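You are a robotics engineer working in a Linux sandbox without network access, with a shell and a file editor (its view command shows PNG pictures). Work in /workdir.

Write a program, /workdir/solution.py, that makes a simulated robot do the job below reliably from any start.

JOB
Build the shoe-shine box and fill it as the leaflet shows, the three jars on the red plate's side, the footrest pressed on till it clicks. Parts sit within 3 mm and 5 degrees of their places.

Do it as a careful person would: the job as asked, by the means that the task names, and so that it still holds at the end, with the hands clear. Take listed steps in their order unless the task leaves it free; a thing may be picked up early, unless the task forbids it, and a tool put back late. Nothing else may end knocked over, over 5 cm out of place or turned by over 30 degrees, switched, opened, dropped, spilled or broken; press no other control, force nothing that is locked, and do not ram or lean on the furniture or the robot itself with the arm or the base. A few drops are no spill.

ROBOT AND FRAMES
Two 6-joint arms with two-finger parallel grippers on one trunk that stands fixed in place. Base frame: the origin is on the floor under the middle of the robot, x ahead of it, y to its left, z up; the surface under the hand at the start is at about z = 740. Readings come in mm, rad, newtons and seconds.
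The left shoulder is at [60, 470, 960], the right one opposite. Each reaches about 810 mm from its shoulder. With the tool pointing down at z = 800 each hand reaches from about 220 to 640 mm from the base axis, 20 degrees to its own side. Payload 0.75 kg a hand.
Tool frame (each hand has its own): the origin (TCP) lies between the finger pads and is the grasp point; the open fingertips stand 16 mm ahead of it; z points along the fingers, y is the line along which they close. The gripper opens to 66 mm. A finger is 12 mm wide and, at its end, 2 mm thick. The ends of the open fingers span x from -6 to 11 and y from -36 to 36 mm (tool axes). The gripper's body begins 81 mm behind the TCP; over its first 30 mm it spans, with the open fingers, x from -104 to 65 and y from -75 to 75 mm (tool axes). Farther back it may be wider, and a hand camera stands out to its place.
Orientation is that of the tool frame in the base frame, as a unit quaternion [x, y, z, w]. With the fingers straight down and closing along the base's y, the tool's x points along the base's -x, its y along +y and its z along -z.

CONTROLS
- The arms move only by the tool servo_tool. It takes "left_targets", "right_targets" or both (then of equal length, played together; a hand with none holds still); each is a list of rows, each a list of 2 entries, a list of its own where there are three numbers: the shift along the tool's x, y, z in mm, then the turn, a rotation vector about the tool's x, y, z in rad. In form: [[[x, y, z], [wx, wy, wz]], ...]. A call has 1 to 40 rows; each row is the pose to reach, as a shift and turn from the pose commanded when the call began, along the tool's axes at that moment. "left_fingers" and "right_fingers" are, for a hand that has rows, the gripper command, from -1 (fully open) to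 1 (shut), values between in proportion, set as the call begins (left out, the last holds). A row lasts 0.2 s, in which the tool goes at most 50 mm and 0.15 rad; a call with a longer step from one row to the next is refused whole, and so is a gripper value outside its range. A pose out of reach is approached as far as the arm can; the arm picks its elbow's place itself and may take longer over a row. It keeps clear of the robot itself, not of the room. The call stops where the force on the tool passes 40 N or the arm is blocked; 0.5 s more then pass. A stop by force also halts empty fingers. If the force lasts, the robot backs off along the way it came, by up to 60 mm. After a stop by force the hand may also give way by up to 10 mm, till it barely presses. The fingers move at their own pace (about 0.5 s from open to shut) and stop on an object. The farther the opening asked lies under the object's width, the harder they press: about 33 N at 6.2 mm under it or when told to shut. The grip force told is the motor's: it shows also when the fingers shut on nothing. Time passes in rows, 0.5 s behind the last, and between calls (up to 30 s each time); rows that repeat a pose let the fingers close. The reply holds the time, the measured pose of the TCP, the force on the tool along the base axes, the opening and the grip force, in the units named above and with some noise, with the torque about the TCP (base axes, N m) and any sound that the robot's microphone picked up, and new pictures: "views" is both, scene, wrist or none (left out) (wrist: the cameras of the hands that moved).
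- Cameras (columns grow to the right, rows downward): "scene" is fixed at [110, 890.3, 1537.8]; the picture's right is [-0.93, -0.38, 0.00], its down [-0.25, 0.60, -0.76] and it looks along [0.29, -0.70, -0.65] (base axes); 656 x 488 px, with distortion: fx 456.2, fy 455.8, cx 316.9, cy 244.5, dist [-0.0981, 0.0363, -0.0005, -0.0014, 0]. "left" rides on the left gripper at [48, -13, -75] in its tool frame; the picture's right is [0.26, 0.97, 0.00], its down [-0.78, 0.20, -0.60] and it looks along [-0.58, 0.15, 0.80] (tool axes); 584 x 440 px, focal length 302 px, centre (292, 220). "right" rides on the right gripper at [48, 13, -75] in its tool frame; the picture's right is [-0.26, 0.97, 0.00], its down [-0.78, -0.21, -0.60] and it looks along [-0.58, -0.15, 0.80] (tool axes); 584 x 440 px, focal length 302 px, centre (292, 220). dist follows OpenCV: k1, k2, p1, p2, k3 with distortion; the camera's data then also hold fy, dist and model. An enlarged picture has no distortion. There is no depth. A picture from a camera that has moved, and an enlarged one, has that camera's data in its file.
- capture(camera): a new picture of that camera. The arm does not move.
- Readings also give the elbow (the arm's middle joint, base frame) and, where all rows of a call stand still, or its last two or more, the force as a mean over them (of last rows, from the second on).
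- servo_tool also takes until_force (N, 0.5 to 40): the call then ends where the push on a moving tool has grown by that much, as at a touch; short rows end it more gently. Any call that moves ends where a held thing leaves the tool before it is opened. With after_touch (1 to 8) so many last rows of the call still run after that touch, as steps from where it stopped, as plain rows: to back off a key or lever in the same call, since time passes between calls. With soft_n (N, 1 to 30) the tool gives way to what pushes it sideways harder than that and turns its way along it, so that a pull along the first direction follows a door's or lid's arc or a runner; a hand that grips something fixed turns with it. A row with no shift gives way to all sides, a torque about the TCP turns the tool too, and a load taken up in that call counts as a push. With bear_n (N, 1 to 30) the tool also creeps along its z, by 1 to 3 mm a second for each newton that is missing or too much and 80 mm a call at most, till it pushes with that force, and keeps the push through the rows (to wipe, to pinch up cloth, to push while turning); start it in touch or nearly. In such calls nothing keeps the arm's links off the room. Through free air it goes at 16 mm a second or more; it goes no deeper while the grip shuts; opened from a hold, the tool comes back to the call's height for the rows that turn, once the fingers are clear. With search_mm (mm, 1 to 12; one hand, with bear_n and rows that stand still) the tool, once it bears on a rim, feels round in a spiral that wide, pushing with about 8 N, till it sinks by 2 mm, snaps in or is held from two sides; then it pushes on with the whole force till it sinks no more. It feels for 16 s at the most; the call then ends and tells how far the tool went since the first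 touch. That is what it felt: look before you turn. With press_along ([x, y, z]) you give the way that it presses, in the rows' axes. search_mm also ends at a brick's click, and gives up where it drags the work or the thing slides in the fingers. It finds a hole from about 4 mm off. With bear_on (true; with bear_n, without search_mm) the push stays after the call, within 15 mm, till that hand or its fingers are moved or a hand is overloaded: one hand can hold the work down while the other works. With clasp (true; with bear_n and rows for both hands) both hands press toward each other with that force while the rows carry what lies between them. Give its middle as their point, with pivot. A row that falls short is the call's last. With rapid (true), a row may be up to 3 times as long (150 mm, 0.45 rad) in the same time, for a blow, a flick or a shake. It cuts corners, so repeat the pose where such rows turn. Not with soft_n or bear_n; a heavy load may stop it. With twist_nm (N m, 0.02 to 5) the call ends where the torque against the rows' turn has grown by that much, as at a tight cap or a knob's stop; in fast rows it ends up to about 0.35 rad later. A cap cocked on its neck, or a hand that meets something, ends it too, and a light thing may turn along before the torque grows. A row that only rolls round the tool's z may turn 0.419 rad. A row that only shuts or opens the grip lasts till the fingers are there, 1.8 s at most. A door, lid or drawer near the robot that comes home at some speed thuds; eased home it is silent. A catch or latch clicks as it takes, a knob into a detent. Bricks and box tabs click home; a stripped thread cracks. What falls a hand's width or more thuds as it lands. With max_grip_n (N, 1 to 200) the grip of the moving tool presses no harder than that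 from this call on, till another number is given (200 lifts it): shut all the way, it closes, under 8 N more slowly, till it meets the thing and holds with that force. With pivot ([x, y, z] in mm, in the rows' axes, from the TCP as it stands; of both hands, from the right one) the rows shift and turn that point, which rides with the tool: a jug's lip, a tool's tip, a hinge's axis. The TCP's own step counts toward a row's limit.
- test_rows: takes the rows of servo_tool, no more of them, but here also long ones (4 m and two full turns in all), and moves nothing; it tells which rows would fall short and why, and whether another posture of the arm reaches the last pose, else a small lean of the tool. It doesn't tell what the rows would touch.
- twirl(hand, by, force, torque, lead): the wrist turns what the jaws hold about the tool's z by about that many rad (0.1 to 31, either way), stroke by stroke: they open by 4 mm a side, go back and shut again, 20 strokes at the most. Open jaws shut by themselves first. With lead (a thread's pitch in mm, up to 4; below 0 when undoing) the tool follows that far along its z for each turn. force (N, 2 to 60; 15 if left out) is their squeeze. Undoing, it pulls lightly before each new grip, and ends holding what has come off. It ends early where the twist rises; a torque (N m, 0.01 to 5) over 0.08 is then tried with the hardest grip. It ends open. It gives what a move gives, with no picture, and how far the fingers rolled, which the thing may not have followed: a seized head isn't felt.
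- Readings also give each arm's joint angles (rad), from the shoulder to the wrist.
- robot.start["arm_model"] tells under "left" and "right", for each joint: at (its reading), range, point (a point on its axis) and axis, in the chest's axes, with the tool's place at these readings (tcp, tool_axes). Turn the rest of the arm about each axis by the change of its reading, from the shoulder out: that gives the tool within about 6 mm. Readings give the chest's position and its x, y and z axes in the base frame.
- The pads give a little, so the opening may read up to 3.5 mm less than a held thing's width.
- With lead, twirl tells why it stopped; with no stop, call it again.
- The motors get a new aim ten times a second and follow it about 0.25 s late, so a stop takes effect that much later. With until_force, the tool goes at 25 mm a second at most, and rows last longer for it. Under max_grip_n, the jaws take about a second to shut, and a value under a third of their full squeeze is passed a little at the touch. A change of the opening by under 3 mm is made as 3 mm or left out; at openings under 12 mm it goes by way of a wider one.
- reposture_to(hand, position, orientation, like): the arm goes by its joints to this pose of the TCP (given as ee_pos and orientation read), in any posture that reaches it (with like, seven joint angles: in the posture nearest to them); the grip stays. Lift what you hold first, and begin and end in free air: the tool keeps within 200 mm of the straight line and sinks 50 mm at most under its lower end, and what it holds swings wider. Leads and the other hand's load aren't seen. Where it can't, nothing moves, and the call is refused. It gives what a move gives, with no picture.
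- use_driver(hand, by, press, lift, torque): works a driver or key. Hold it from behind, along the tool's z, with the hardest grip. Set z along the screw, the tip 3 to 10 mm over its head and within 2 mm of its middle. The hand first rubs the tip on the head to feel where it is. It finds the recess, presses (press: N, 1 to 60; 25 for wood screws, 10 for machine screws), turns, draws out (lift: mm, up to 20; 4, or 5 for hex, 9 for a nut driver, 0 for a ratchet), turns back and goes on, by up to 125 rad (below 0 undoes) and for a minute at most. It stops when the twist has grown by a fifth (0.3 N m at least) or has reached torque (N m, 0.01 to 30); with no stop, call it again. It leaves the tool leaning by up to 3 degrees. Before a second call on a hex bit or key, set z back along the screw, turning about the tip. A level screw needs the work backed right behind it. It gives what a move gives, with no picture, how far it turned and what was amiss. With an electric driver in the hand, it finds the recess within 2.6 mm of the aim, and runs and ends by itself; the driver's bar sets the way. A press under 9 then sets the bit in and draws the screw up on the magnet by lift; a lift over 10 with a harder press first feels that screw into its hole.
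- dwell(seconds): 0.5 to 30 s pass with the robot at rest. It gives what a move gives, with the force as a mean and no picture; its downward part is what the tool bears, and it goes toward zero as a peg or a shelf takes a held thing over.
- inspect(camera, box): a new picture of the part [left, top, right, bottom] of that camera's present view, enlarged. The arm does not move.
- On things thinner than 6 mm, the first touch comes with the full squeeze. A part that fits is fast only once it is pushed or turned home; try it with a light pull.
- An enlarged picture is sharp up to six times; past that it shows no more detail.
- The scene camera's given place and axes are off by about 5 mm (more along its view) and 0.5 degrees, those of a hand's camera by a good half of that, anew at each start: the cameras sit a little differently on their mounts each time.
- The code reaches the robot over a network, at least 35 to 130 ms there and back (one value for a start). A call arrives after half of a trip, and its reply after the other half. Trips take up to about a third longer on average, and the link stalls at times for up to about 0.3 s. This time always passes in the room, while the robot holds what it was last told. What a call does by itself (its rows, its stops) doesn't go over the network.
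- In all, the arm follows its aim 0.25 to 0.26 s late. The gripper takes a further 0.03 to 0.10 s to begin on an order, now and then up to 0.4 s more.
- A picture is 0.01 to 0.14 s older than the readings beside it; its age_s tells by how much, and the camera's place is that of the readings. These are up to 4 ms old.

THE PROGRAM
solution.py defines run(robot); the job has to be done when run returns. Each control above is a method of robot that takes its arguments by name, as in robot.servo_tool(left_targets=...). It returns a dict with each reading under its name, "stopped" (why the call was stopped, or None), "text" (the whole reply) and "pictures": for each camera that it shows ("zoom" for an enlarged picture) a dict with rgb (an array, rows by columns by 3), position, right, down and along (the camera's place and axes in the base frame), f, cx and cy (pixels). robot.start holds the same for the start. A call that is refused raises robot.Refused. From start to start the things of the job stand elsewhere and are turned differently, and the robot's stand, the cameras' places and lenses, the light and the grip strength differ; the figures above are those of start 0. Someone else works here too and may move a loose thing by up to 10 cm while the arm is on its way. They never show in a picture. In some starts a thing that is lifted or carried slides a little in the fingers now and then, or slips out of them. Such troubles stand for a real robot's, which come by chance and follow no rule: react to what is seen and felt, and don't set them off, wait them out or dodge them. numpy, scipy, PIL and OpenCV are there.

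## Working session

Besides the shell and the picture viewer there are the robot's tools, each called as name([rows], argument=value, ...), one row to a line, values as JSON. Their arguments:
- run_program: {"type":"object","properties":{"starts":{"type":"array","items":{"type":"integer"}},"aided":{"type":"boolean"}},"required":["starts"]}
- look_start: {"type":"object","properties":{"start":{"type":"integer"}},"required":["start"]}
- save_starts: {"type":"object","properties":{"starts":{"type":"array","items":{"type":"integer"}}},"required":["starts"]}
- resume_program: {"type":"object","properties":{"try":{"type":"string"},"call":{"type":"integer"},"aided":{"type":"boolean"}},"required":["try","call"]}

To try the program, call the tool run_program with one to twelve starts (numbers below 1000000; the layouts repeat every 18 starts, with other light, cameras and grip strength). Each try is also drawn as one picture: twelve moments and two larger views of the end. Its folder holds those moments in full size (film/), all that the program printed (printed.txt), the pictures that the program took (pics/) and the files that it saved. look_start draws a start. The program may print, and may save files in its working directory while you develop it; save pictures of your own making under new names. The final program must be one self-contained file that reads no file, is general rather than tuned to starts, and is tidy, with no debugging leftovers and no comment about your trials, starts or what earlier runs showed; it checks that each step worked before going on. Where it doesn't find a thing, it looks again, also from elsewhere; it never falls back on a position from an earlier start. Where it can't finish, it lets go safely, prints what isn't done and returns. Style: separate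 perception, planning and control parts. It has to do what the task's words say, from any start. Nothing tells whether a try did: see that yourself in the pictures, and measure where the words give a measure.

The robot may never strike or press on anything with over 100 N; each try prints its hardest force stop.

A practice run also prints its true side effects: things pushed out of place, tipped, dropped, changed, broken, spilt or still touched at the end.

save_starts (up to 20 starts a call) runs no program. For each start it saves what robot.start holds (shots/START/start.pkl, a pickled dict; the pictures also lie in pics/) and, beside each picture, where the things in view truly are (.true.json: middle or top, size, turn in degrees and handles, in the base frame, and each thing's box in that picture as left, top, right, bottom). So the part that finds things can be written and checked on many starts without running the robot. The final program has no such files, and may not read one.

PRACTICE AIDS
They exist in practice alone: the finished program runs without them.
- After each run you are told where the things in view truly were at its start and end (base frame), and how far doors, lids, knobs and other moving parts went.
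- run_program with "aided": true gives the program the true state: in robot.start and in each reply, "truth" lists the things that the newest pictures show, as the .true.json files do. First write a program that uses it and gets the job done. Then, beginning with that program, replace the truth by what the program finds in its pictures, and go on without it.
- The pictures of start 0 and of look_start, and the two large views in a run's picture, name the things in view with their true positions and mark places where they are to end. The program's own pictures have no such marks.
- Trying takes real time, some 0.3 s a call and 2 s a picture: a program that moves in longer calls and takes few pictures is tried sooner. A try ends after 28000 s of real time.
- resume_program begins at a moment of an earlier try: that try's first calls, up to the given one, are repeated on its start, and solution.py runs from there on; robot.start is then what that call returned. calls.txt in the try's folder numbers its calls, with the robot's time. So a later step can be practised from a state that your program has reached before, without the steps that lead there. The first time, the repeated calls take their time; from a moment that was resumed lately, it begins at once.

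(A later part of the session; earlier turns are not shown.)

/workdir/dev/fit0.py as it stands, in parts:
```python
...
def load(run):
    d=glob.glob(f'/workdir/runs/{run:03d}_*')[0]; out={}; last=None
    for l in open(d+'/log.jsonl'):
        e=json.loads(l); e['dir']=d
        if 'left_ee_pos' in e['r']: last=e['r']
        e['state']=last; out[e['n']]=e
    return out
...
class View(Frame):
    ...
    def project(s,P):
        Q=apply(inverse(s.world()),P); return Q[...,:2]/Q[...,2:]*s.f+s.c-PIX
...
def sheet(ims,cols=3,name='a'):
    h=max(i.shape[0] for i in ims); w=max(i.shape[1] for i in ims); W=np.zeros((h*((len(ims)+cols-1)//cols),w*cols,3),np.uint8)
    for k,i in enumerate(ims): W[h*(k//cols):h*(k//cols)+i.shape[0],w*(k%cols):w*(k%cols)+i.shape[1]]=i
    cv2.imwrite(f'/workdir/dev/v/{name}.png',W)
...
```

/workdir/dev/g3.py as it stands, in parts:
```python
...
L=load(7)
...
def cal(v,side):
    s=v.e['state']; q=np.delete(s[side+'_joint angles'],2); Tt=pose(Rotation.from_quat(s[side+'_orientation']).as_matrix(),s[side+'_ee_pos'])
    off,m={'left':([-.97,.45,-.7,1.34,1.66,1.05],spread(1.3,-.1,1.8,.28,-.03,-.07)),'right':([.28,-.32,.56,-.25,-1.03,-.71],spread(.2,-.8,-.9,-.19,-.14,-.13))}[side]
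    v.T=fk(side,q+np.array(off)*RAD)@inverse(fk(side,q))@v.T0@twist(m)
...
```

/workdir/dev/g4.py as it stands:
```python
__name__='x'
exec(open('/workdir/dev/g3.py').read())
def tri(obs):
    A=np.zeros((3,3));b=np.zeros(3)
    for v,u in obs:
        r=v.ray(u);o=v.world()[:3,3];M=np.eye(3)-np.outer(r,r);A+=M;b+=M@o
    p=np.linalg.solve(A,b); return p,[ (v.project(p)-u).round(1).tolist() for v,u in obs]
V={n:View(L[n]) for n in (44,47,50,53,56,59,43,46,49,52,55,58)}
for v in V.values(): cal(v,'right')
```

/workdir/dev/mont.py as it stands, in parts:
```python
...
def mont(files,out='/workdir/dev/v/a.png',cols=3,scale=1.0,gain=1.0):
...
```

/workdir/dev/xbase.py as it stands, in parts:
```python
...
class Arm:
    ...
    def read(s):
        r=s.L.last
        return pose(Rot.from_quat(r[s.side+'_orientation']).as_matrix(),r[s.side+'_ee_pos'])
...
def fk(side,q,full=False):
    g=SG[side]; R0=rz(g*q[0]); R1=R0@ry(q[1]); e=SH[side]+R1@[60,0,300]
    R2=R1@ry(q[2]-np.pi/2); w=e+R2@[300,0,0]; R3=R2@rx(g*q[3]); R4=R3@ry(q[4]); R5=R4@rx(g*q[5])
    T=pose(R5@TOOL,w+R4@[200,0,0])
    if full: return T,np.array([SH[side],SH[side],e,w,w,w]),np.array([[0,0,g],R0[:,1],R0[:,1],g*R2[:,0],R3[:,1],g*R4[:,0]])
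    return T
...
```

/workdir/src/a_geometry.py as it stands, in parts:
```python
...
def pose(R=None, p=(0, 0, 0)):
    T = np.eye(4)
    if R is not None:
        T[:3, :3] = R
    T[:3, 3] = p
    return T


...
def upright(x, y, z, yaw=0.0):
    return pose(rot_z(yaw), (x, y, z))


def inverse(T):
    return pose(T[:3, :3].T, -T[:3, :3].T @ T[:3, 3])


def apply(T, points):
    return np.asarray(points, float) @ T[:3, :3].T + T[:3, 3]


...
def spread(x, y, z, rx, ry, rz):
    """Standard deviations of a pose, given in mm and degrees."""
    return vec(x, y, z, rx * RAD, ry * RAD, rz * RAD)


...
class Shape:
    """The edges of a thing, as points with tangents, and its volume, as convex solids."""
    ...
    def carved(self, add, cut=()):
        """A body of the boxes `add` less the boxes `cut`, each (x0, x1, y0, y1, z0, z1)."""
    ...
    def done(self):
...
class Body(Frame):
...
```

View /workdir/dev/v/a.png

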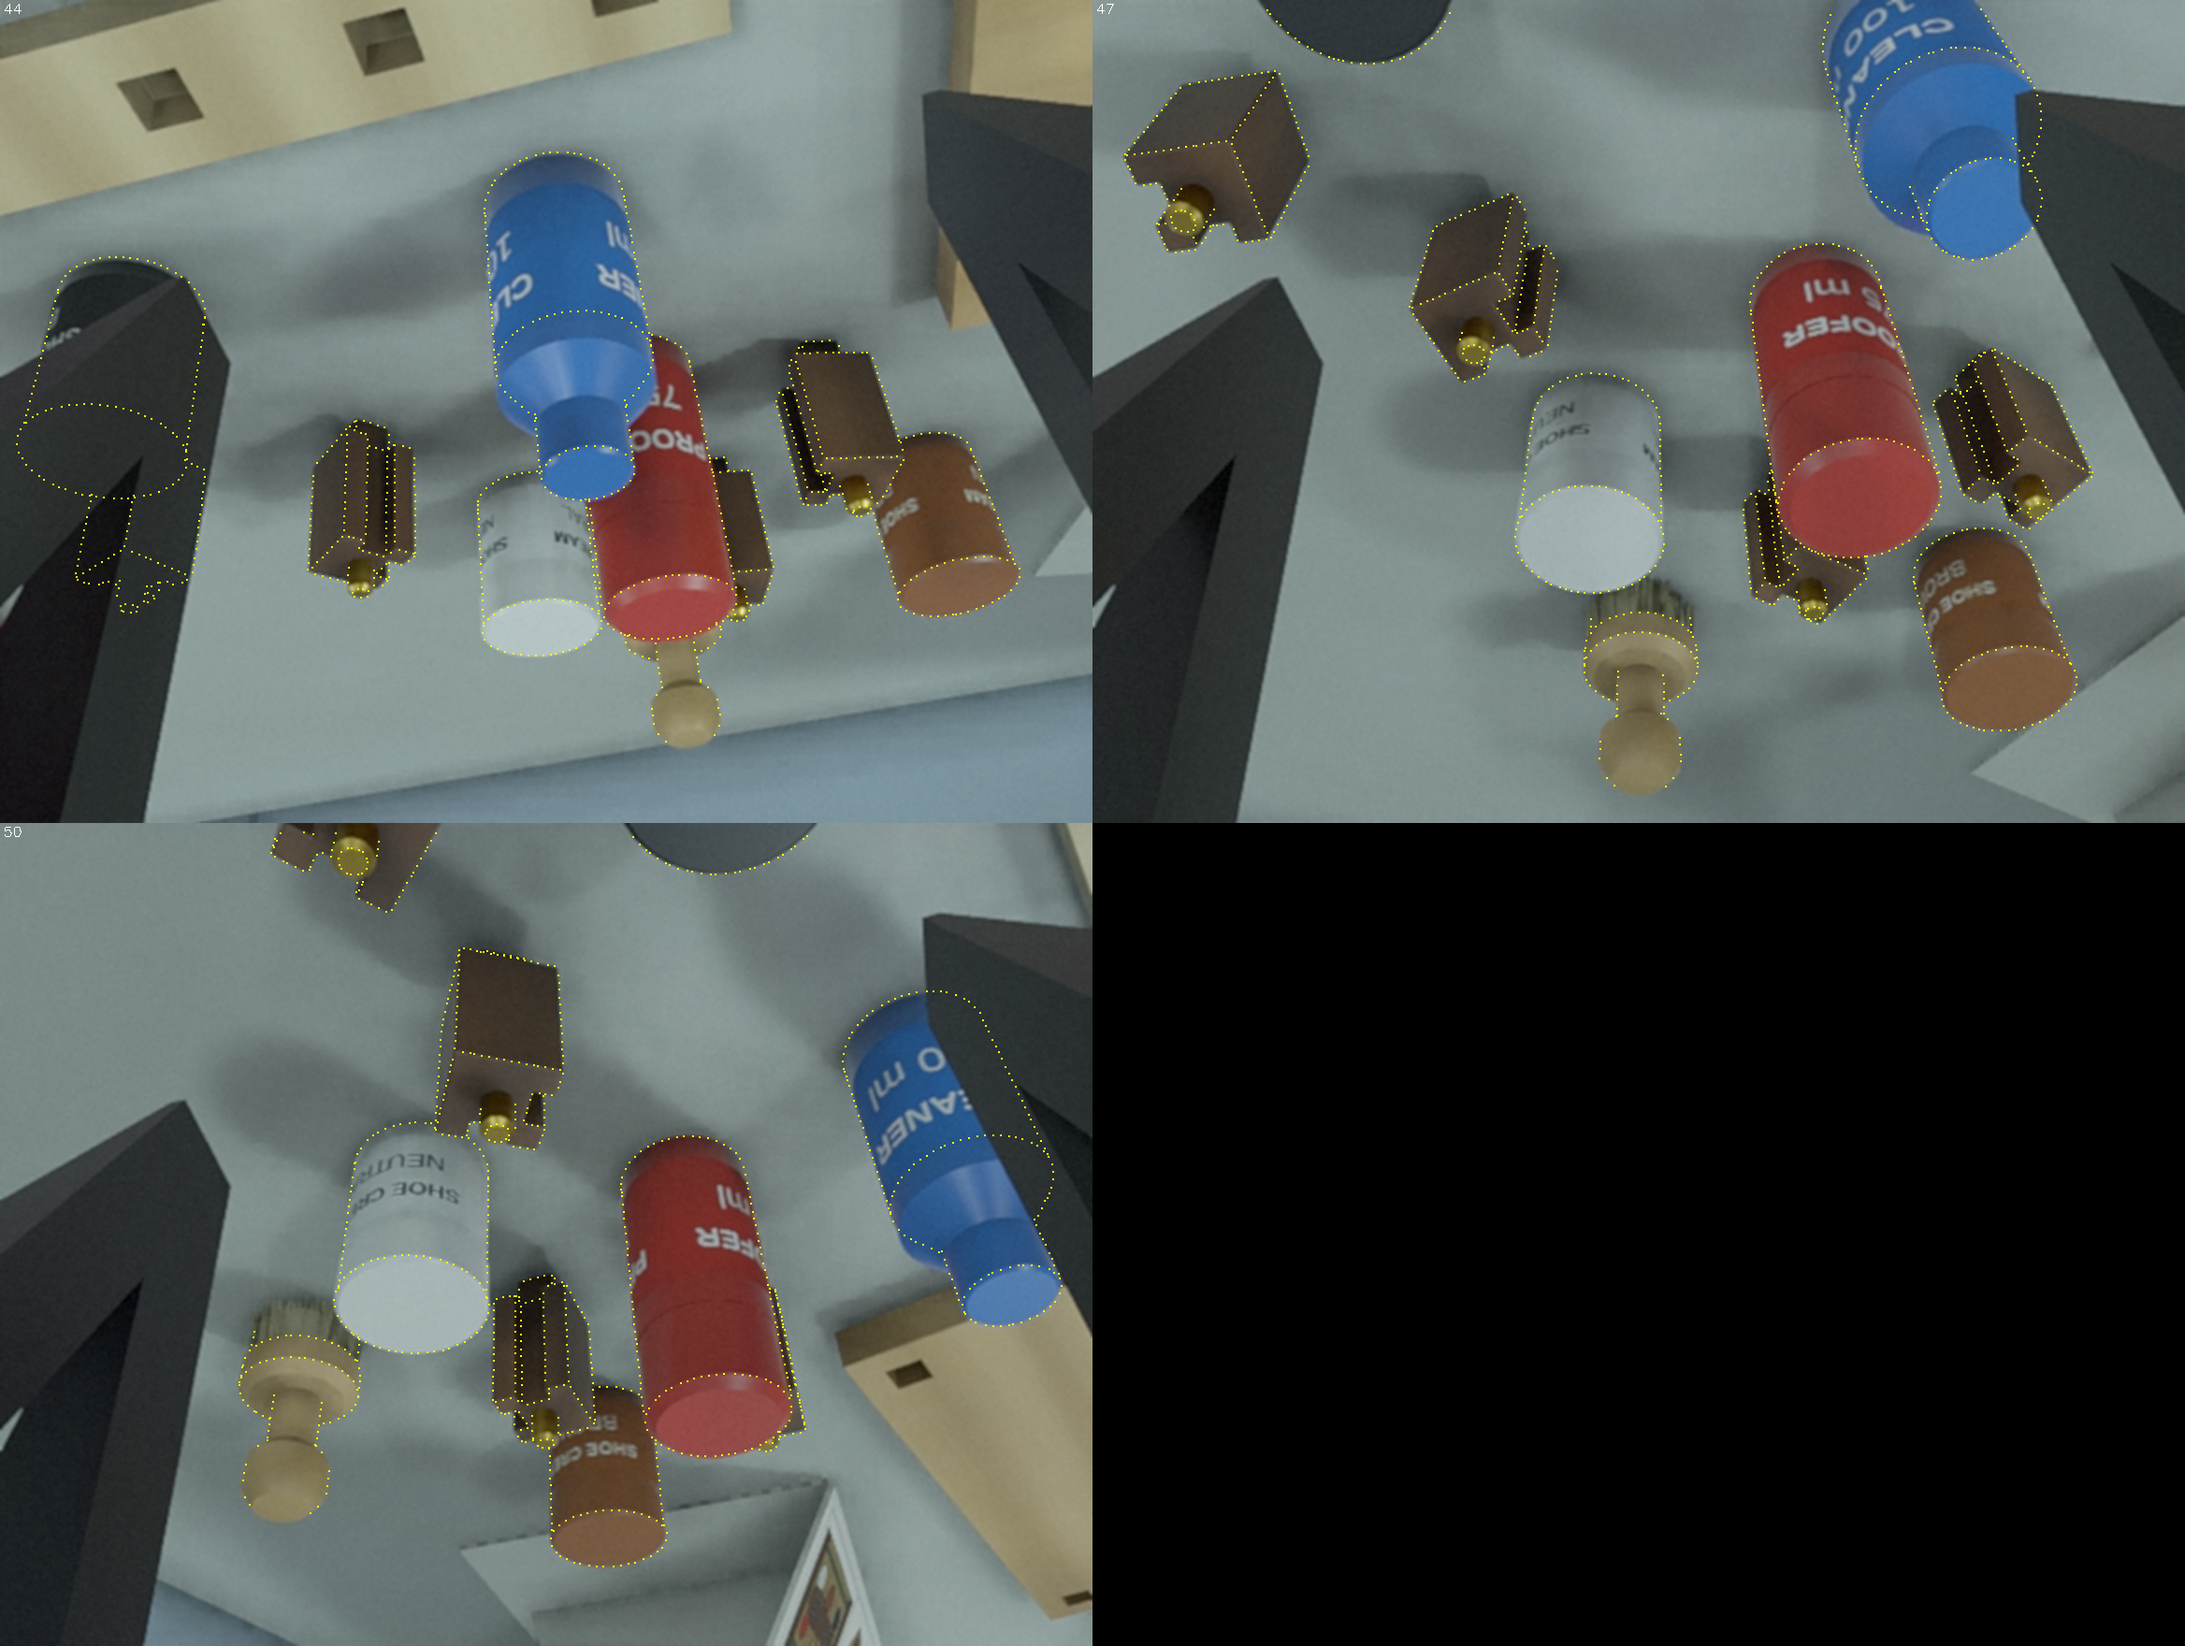

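```bash
cd /workdir && cat > dev/g6.py <<'E'
exec(open('/workdir/dev/g4.py').read())
D3=dict(hl=110,hw=20,hh=17,hp=30,hq=90,h=7.3)
def sh3(d): return Shape().carved([(-d['hl'],d['hl'],-d['hw'],d['hw'],0,d['hh'])],[(x-d['h'],x+d['h'],-d['h'],d['h'],5,30) for x in (-d['hq'],-d['hp'],d['hp'],d['hq'])]).done()
H=Body(sh3(D3),upright(396,-240,740,90*RAD))
def b3(d): H.shape=sh3({**D3,**d})
vs=[V[n] for n in (53,56,59,44)]
fr={v:spread(1,1,1,.2,.2,.2) for v in vs}; fr[H]=spread(3,3,.01,.01,.01,2)
d=dict(D3); d.pop('hq')
fit(vs,[H],fr,Rs=(8,6,5,5,4,4,3,3,2,2),dims=d,build=b3,mask=notfinger,verbose=True)
def rect(v,T,z,ext,k=4):
    X,Y=np.meshgrid(np.arange(-ext[0],ext[0],1/k),np.arange(ext[1],-ext[1],-1/k)); P=apply(T,np.dstack([X,Y,X*0+z])); U=v.project(P).astype(np.float32)
    im=cv2.remap((255*(v.rgb[:,:,::-1]/255.)**.7).astype(np.uint8),U[...,0],U[...,1],cv2.INTER_CUBIC)
    for x in range(-ext[0],ext[0],10): im[:,(x+ext[0])*k]=im[:,(x+ext[0])*k]*.6+(100 if x%50==0 else 0)
    for y in range(-ext[1],ext[1],10): im[(y+ext[1])*k]=im[(y+ext[1])*k]*.6+(100 if (y-ext[1]*2)%50==0 else 0)
    return im
if __name__=='x':
  T=upright(321,-256,0,-93.5*RAD)
  sheet([rect(v,T,762,(130,50),6) for v in vs[:3]],1,'a')
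E
python dev/g6.py
```

```text
8 1170 0.88 0.16
6 1172 0.87 0.17
5 1170 0.82 0.18
5 1190 0.88 0.19
4 1187 0.9 0.18
4 1181 0.9 0.18
3 1177 0.9 0.19
3 1179 0.9 0.19
2 1177 0.9 0.2
2 1180 0.91 0.2
{'hl': (108.29, 0.19), 'hw': (21.9, 0.04), 'hh': (16.22, 0.1), 'hp': (30.02, 0.07), 'h': (7.96, 0.04)}
```

View /workdir/dev/v/a.png

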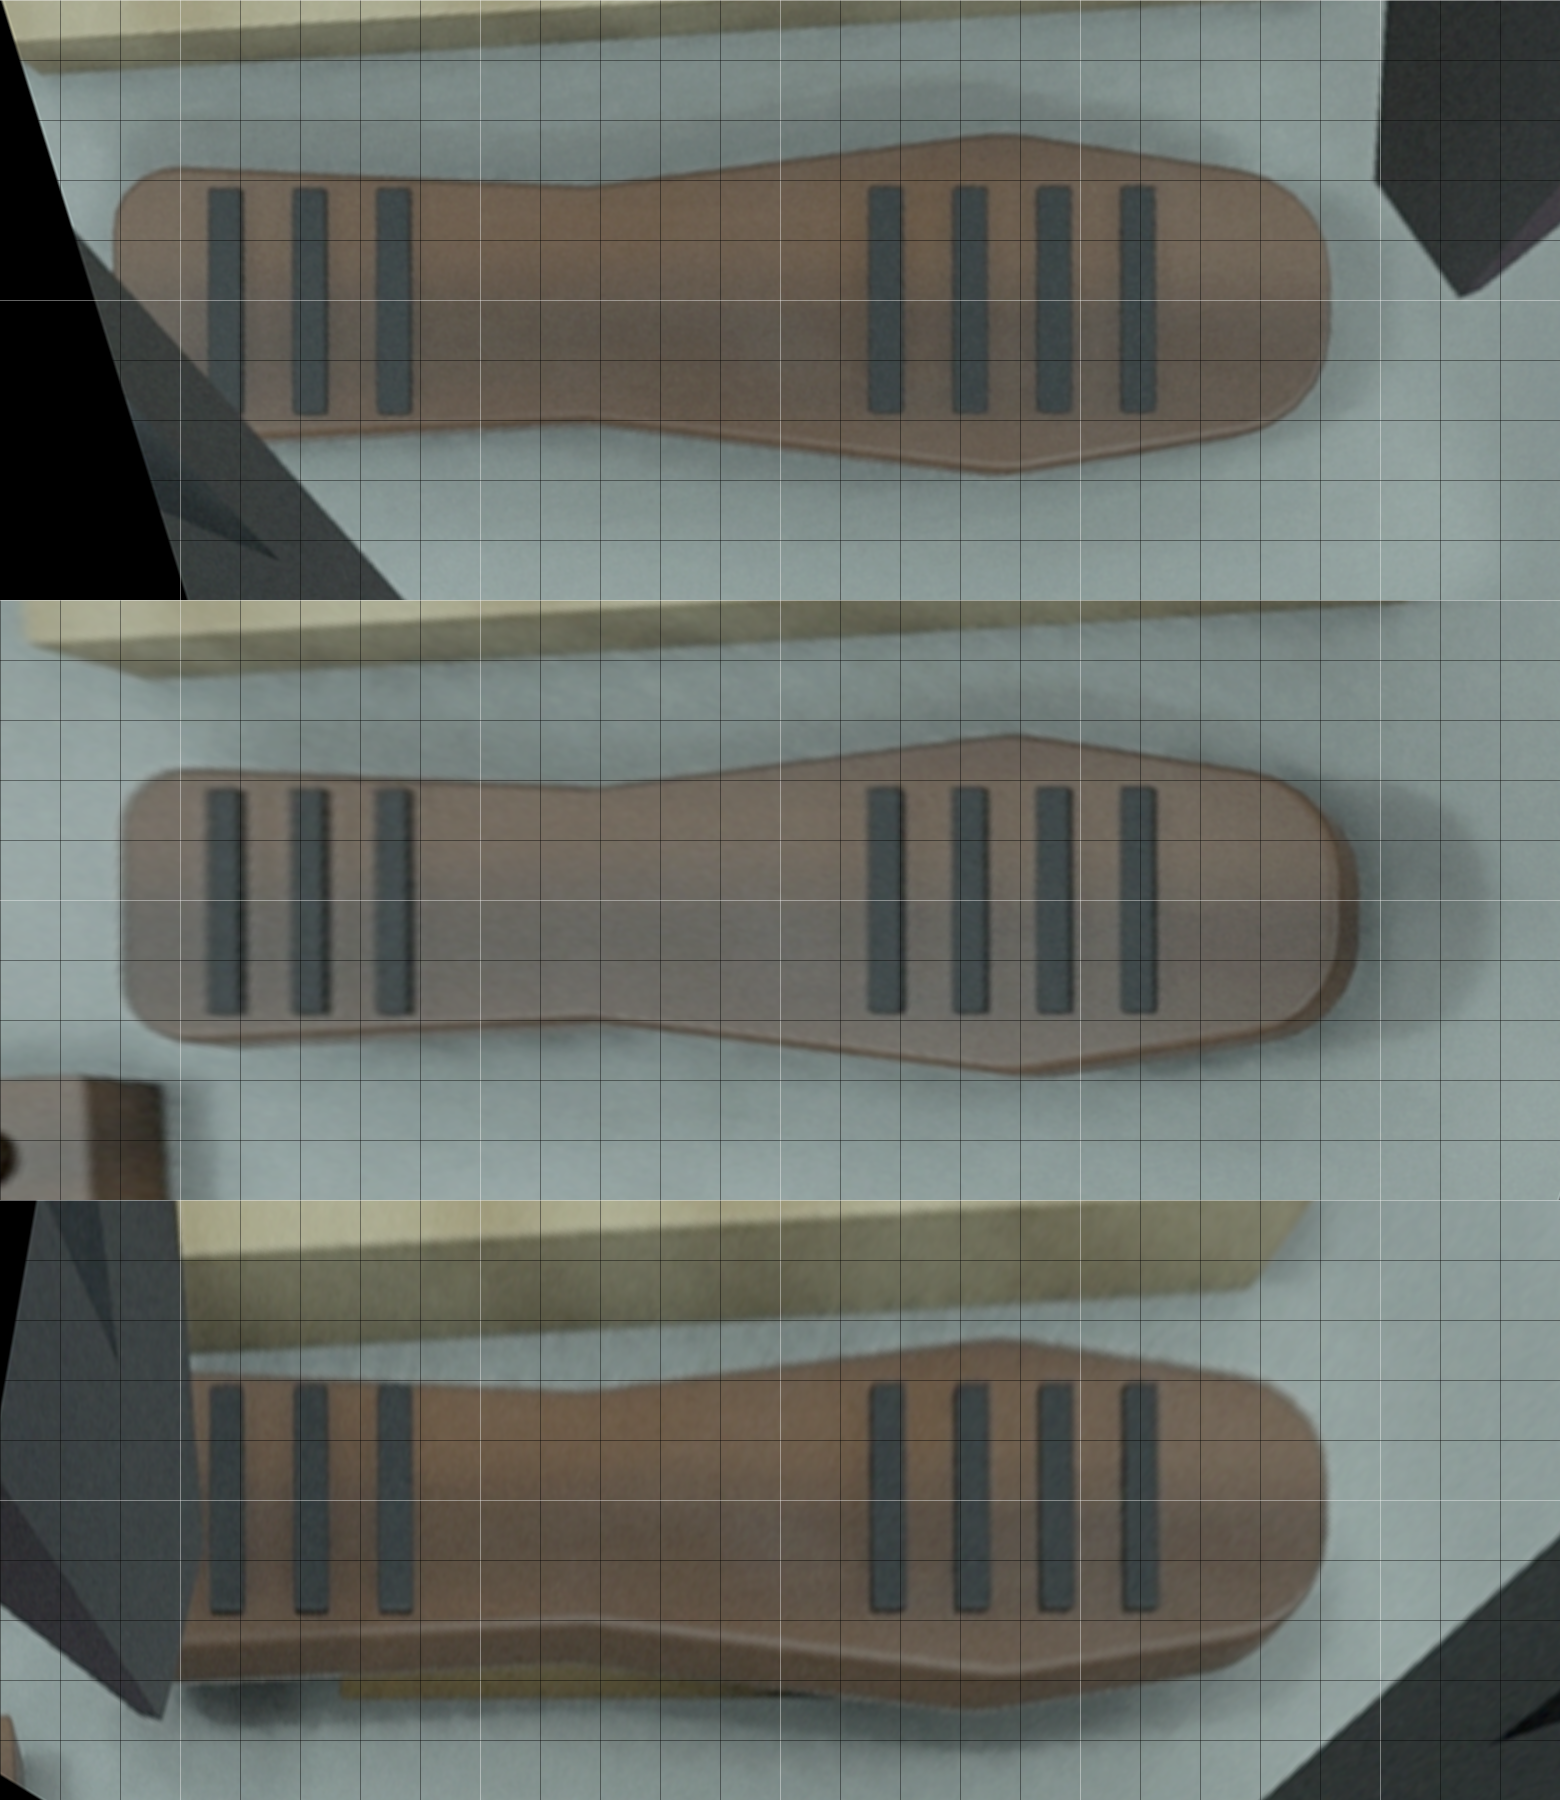

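```bash
cd /workdir
python - <<'E'
import sys; sys.path.insert(0,'dev'); from mont import mont
mont([f'shots/{i}/pics/000_scene.png' for i in range(18)],cols=4,scale=0.75,gain=1.2)
E
```

```text
(no output)
```

View /workdir/dev/v/a.png

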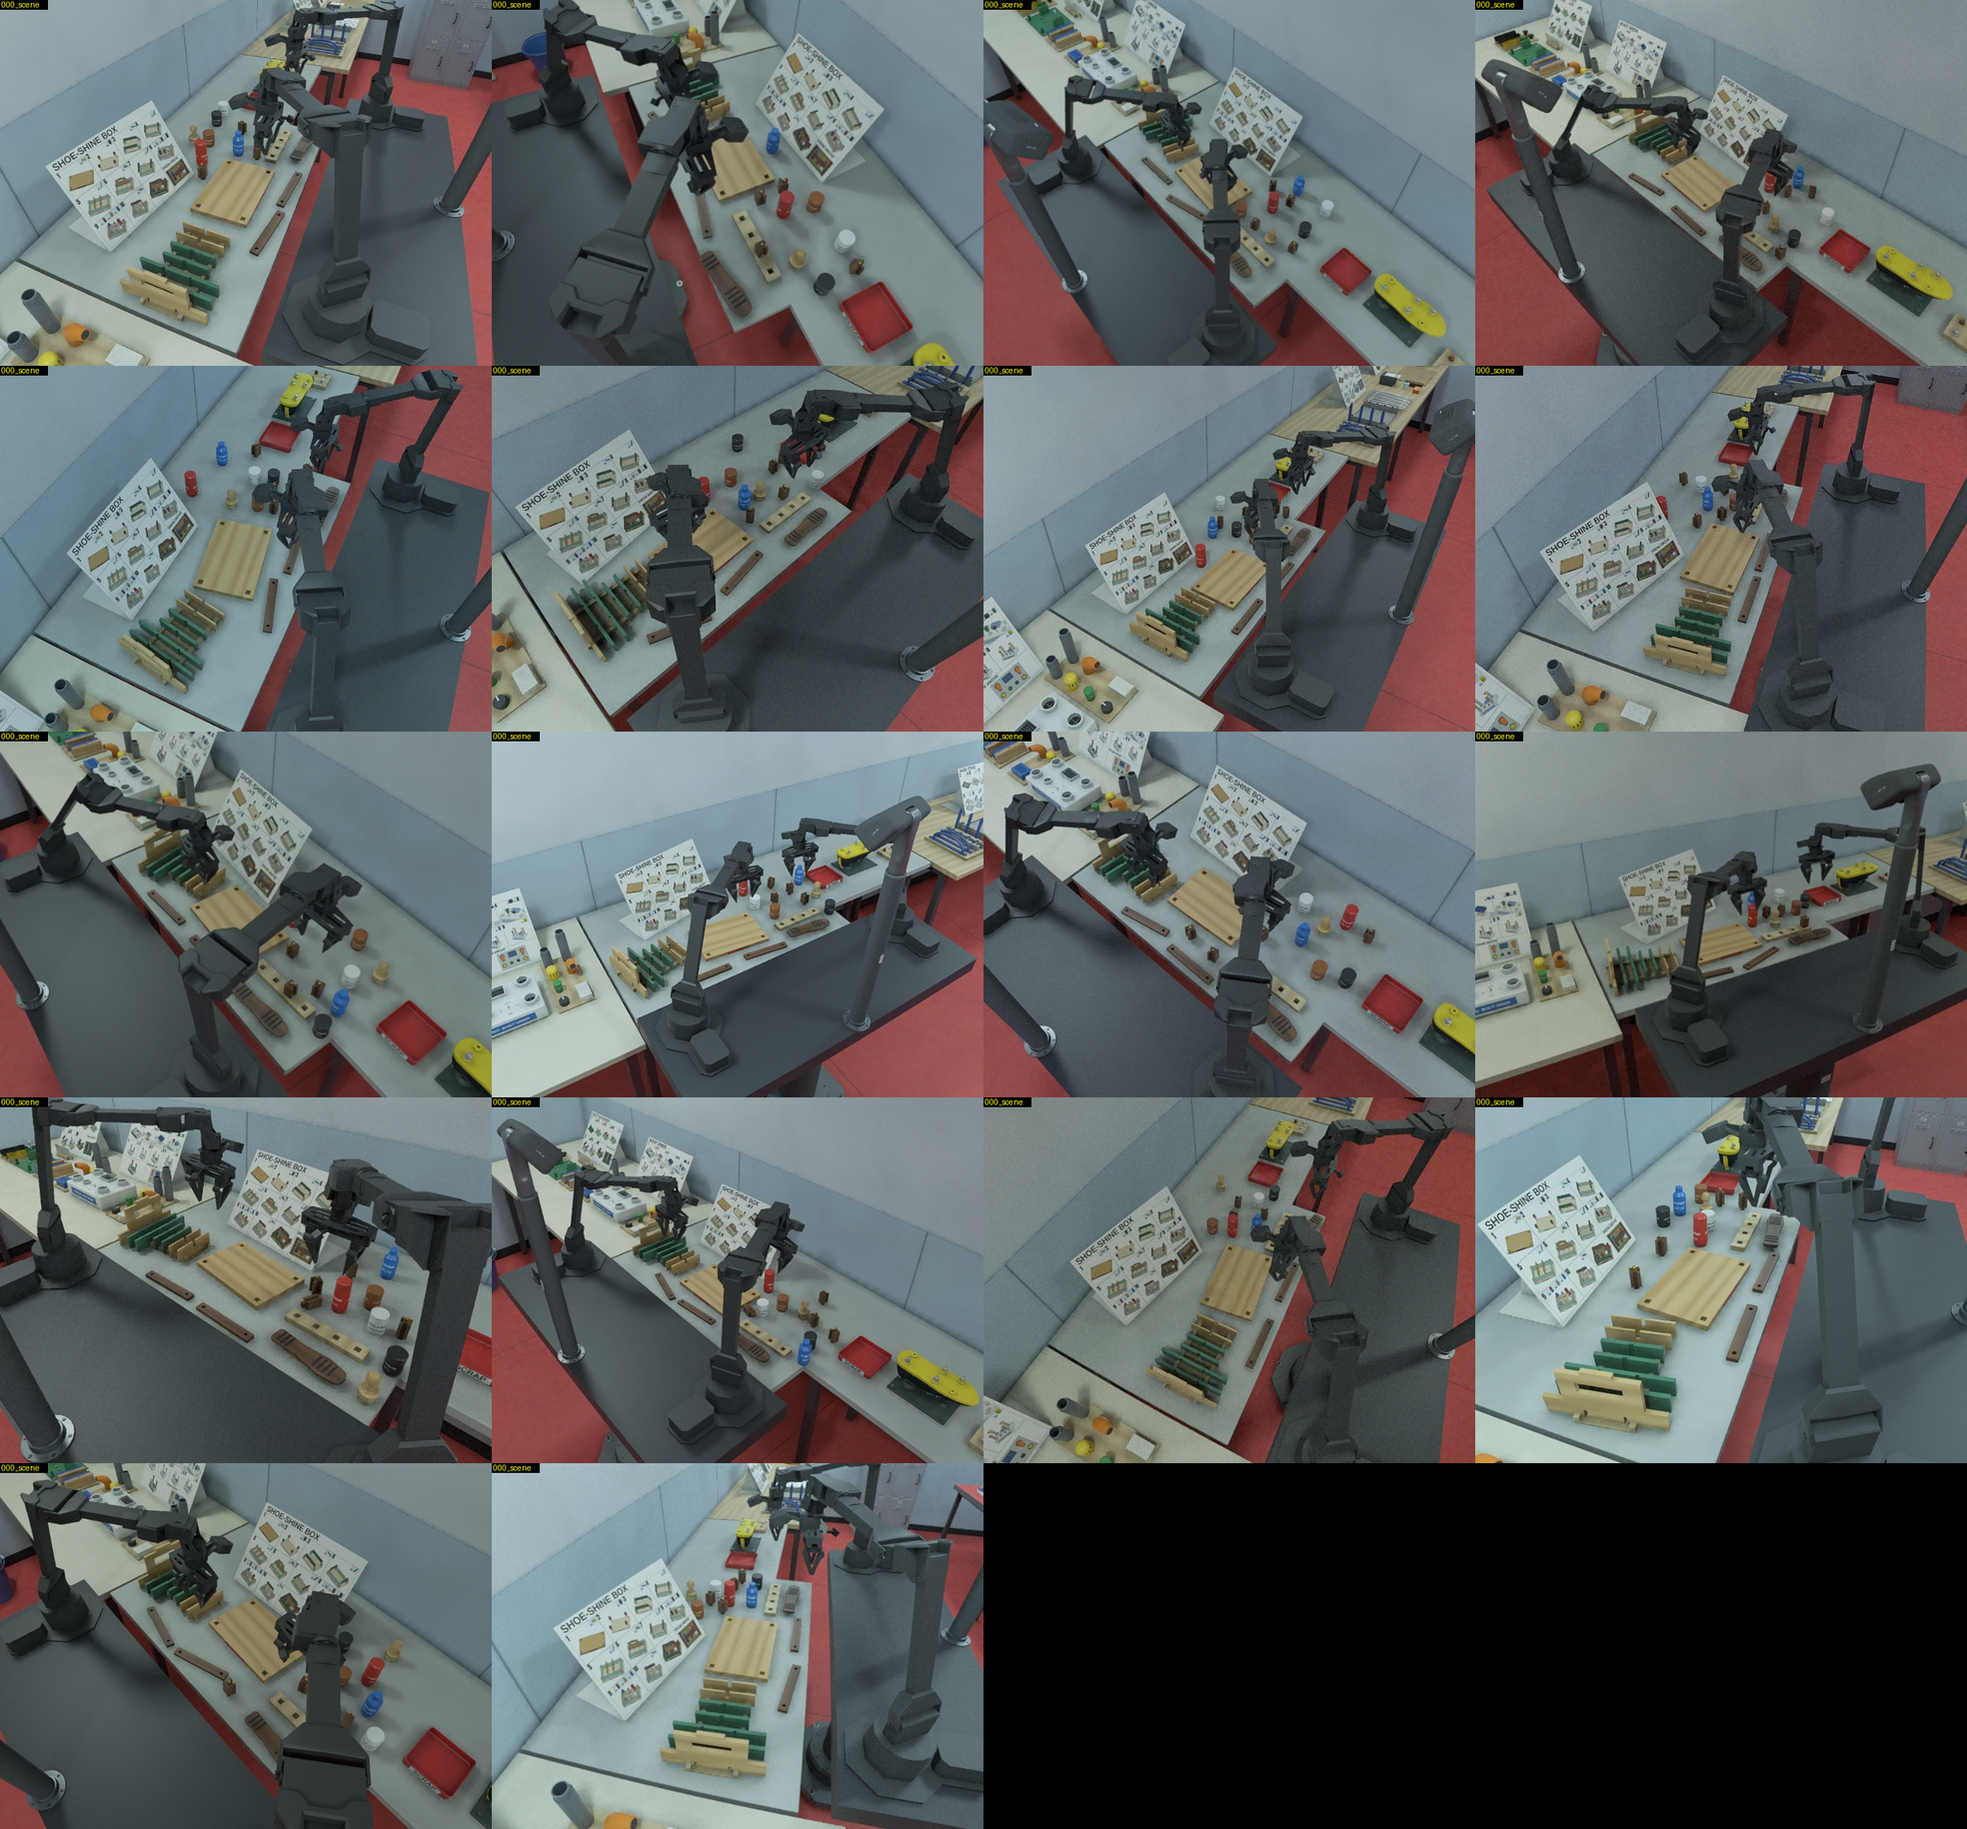

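```bash
cd /workdir && cat > dev/g7.py <<'E'
__name__='x'
exec(open('/workdir/dev/g3.py').read())
L10=load(10); e=L10[3]; p=e['r']['pics']['scene']; print(p)
v=View(e)
K=np.array([[p['f'],0,p['cx']],[0,p.get('fy',p['f']),p['cy']],[0,0,1]])
for u in [(200,238),(330,330),(480,432)]:
    x=cv2.undistortPoints(np.array([[u]],float),K,np.array(p['dist']))[0,0]; r=v.T[:3,:3]@np.r_[x,1]; o=v.T[:3,3]; print(o+r*(833-o[2])/r[2])
for n in (2,3,4,5,6,7,8,9): 
    e=L[n]; print(n,e['call'],e['kw'].get('camera'),e['state']['left_ee_pos'],e['state']['right_ee_pos'],e['state']['left_finger_gap'],e['state']['right_finger_gap'])
E
python dev/g7.py; ls runs/009_start17 runs/008_start17 | head -50; cat dev/e4.py
```

```text
{'position': [-221.6, -450.1, 1400.2], 'right': [0.6657, -0.7462, 0.0], 'down': [-0.4433, -0.3955, -0.8044], 'along': [0.6003, 0.5355, -0.5941], 'f': 482.8, 'cx': 316.9, 'cy': 244.5, 'fy': 482.3, 'dist': [-0.0981, 0.0363, -0.0005, -0.0014, 0.0], 'model': 'radial', 'age_s': 0.049}
[210.516 252.426 833.   ]
[ 193.546 -107.876  833.   ]
[ 183.955 -376.688  833.   ]
2 servo_tool None [378.6, 261.1, 1049.8] [329.0, -163.9, 999.6] 66.0 33.0
3 inspect left [378.6, 261.1, 1049.8] [329.0, -163.9, 999.6] 66.0 33.0
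4 servo_tool None [379.1, 261.2, 1049.9] [329.9, -160.5, 1001.6] 66.0 33.0
5 inspect left [379.1, 261.2, 1049.9] [329.9, -160.5, 1001.6] 66.0 33.0
6 servo_tool None [379.3, 261.2, 1050.1] [329.9, -160.4, 1001.6] 66.0 66.0
7 inspect left [379.3, 261.2, 1050.1] [329.9, -160.4, 1001.6] 66.0 66.0
8 servo_tool None [379.5, 261.2, 1050.2] [330.2, -161.0, 1002.3] 66.0 0.0
9 inspect left [379.5, 261.2, 1050.2] [330.2, -161.0, 1002.3] 66.0 0.0
runs/008_start17:
calls.txt
film
film.png
log.jsonl
p0002_left.png
p0004_left.png
p0006_scene.png
pics
printed.txt
solution.py

runs/009_start17:
calls.txt
film
film.png
log.jsonl
p0016_scene.png
pics
printed.txt
solution.py
def view(a,tgt,dist,yaw,tilt,zs=(1,),roll=0,low=872):
    T=look(a.side,tgt,dist,yaw,tilt,roll)
    if T[2,3]<low: print('LOW',T[:3,3]); return
    if a.go(T,hold=1) is None: return
    for z in zs:
        if z==1: a.cap()
        else: 
            x=a.zoom(292,220,z)
def run(robot):
    L=Log(robot); l=Arm(L,'left'); r=Arm(L,'right')
    # gripper portraits: left camera level, looking at the right hand
    l.go(tool((380,260,1050),-90,53),hold=1)
    for yaw,f in [(0,0),(90,0),(90,-1),(45,1)]:
        r.go(tool((330,-160,1000),yaw,0),hold=3,fingers=f); l.zoom(260,270,2.2)
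    r.go(tool((330,-300,1050),10),hold=1,fingers=-1)
    l.go(tool((400,300,1050),-60,20),hold=1)
    for tgt,yaw,tilt,dist in [((454,340,775),-80,-10,260),((454,340,775),-20,-25,260),((450,450,775),-80,-15,330),((450,450,775),-10,-30,380),((450,400,775),40,-10,300),((454,310,775),70,0,260),((446,527,830),80,10,330),((446,527,830),50,0,330)]:
        view(l,tgt,dist,yaw,tilt,(1,2),low=900)
    l.go(tool((400,450,1050),0,0),hold=1)
    l.go(tool((450,680,1000),-50,0),hold=1)
    for tgt,yaw,tilt,dist in [((446,527,820),-90,15,330),((446,527,820),-70,5,300)]:
        view(l,tgt,dist,yaw,tilt,(1,2),low=900)
    l.go(tool((350,450,1050),0,0),hold=1)
    for tgt,yaw,tilt,dist in [((500,-200,790),0,15,340),((580,-230,790),30,0,330),((580,-230,790),70,10,330),((330,-280,750),20,-25,300),((330,-280,750),80,0,330),((330,-280,750),-20,10,330)]:
        view(r,tgt,dist,yaw,tilt,(1,2),low=890)
    r.go(tool((330,-300,1050),10),hold=1)
    # drag the floor with shut fingertips in a hole's stead: push on its left side
    l.go(tool((380,200,900),0,0),hold=1,fingers=1)
    l.go(tool((380,245,800),0,0),hold=1); l.go(tool((380,245,772),0,0),hold=1); l.cap()
    l.go(tool((380,185,772),0,0),step=5,hold=1,until_force=30); l.cap()
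    l.cmd=l.read(); l.go(pose(p=(0,10,150))@l.cmd); L('capture',camera='scene')
```

```bash
cd /workdir && cat > dev/g8.py <<'E'
__name__='x'
exec(open('/workdir/dev/g3.py').read())
def tcp(e,side):
    s=e['state']; q=np.delete(s[side+'_joint angles'],2); Tt=pose(Rotation.from_quat(s[side+'_orientation']).as_matrix(),s[side+'_ee_pos'])
    off={'left':[-.97,.45,-.7,1.34,1.66,1.05],'right':[.28,-.32,.56,-.25,-1.03,-.71]}[side]
    return fk(side,q+np.array(off)*RAD)@inverse(fk(side,q))@Tt
ims=[]
for n,ax in ((3,0),(5,1),(7,1)):
    v=View(L[n]); cal(v,'left'); T=tcp(L[n],'right'); k=3
    A,Z=np.meshgrid(np.arange(-130,130,1/k),np.arange(-260,30,1/k)); P=np.dstack([A*(ax==0),A*(ax==1),Z]); U=v.project(apply(T,P)).astype(np.float32)
    im=cv2.remap((255*(v.rgb[:,:,::-1]/255.)**.6).astype(np.uint8),U[...,0],U[...,1],cv2.INTER_CUBIC)
    for x in range(-130,130,10): im[:,(x+130)*k]=im[:,(x+130)*k]*.6+((0,0,100) if x%50==0 else 0)
    for y in range(-260,30,10): im[(y+260)*k]=im[(y+260)*k]*.6+((0,0,100) if y%50==0 else 0)
    ims.append(im); print(apply(inverse(T),v.T[:3,3]))
sheet(ims,3,'a')
E
python dev/g8.py
```

```text
[-50.541 511.811 -53.774]
[-508.664  -46.148  -53.214]
[-508.681  -46.448  -53.418]
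```

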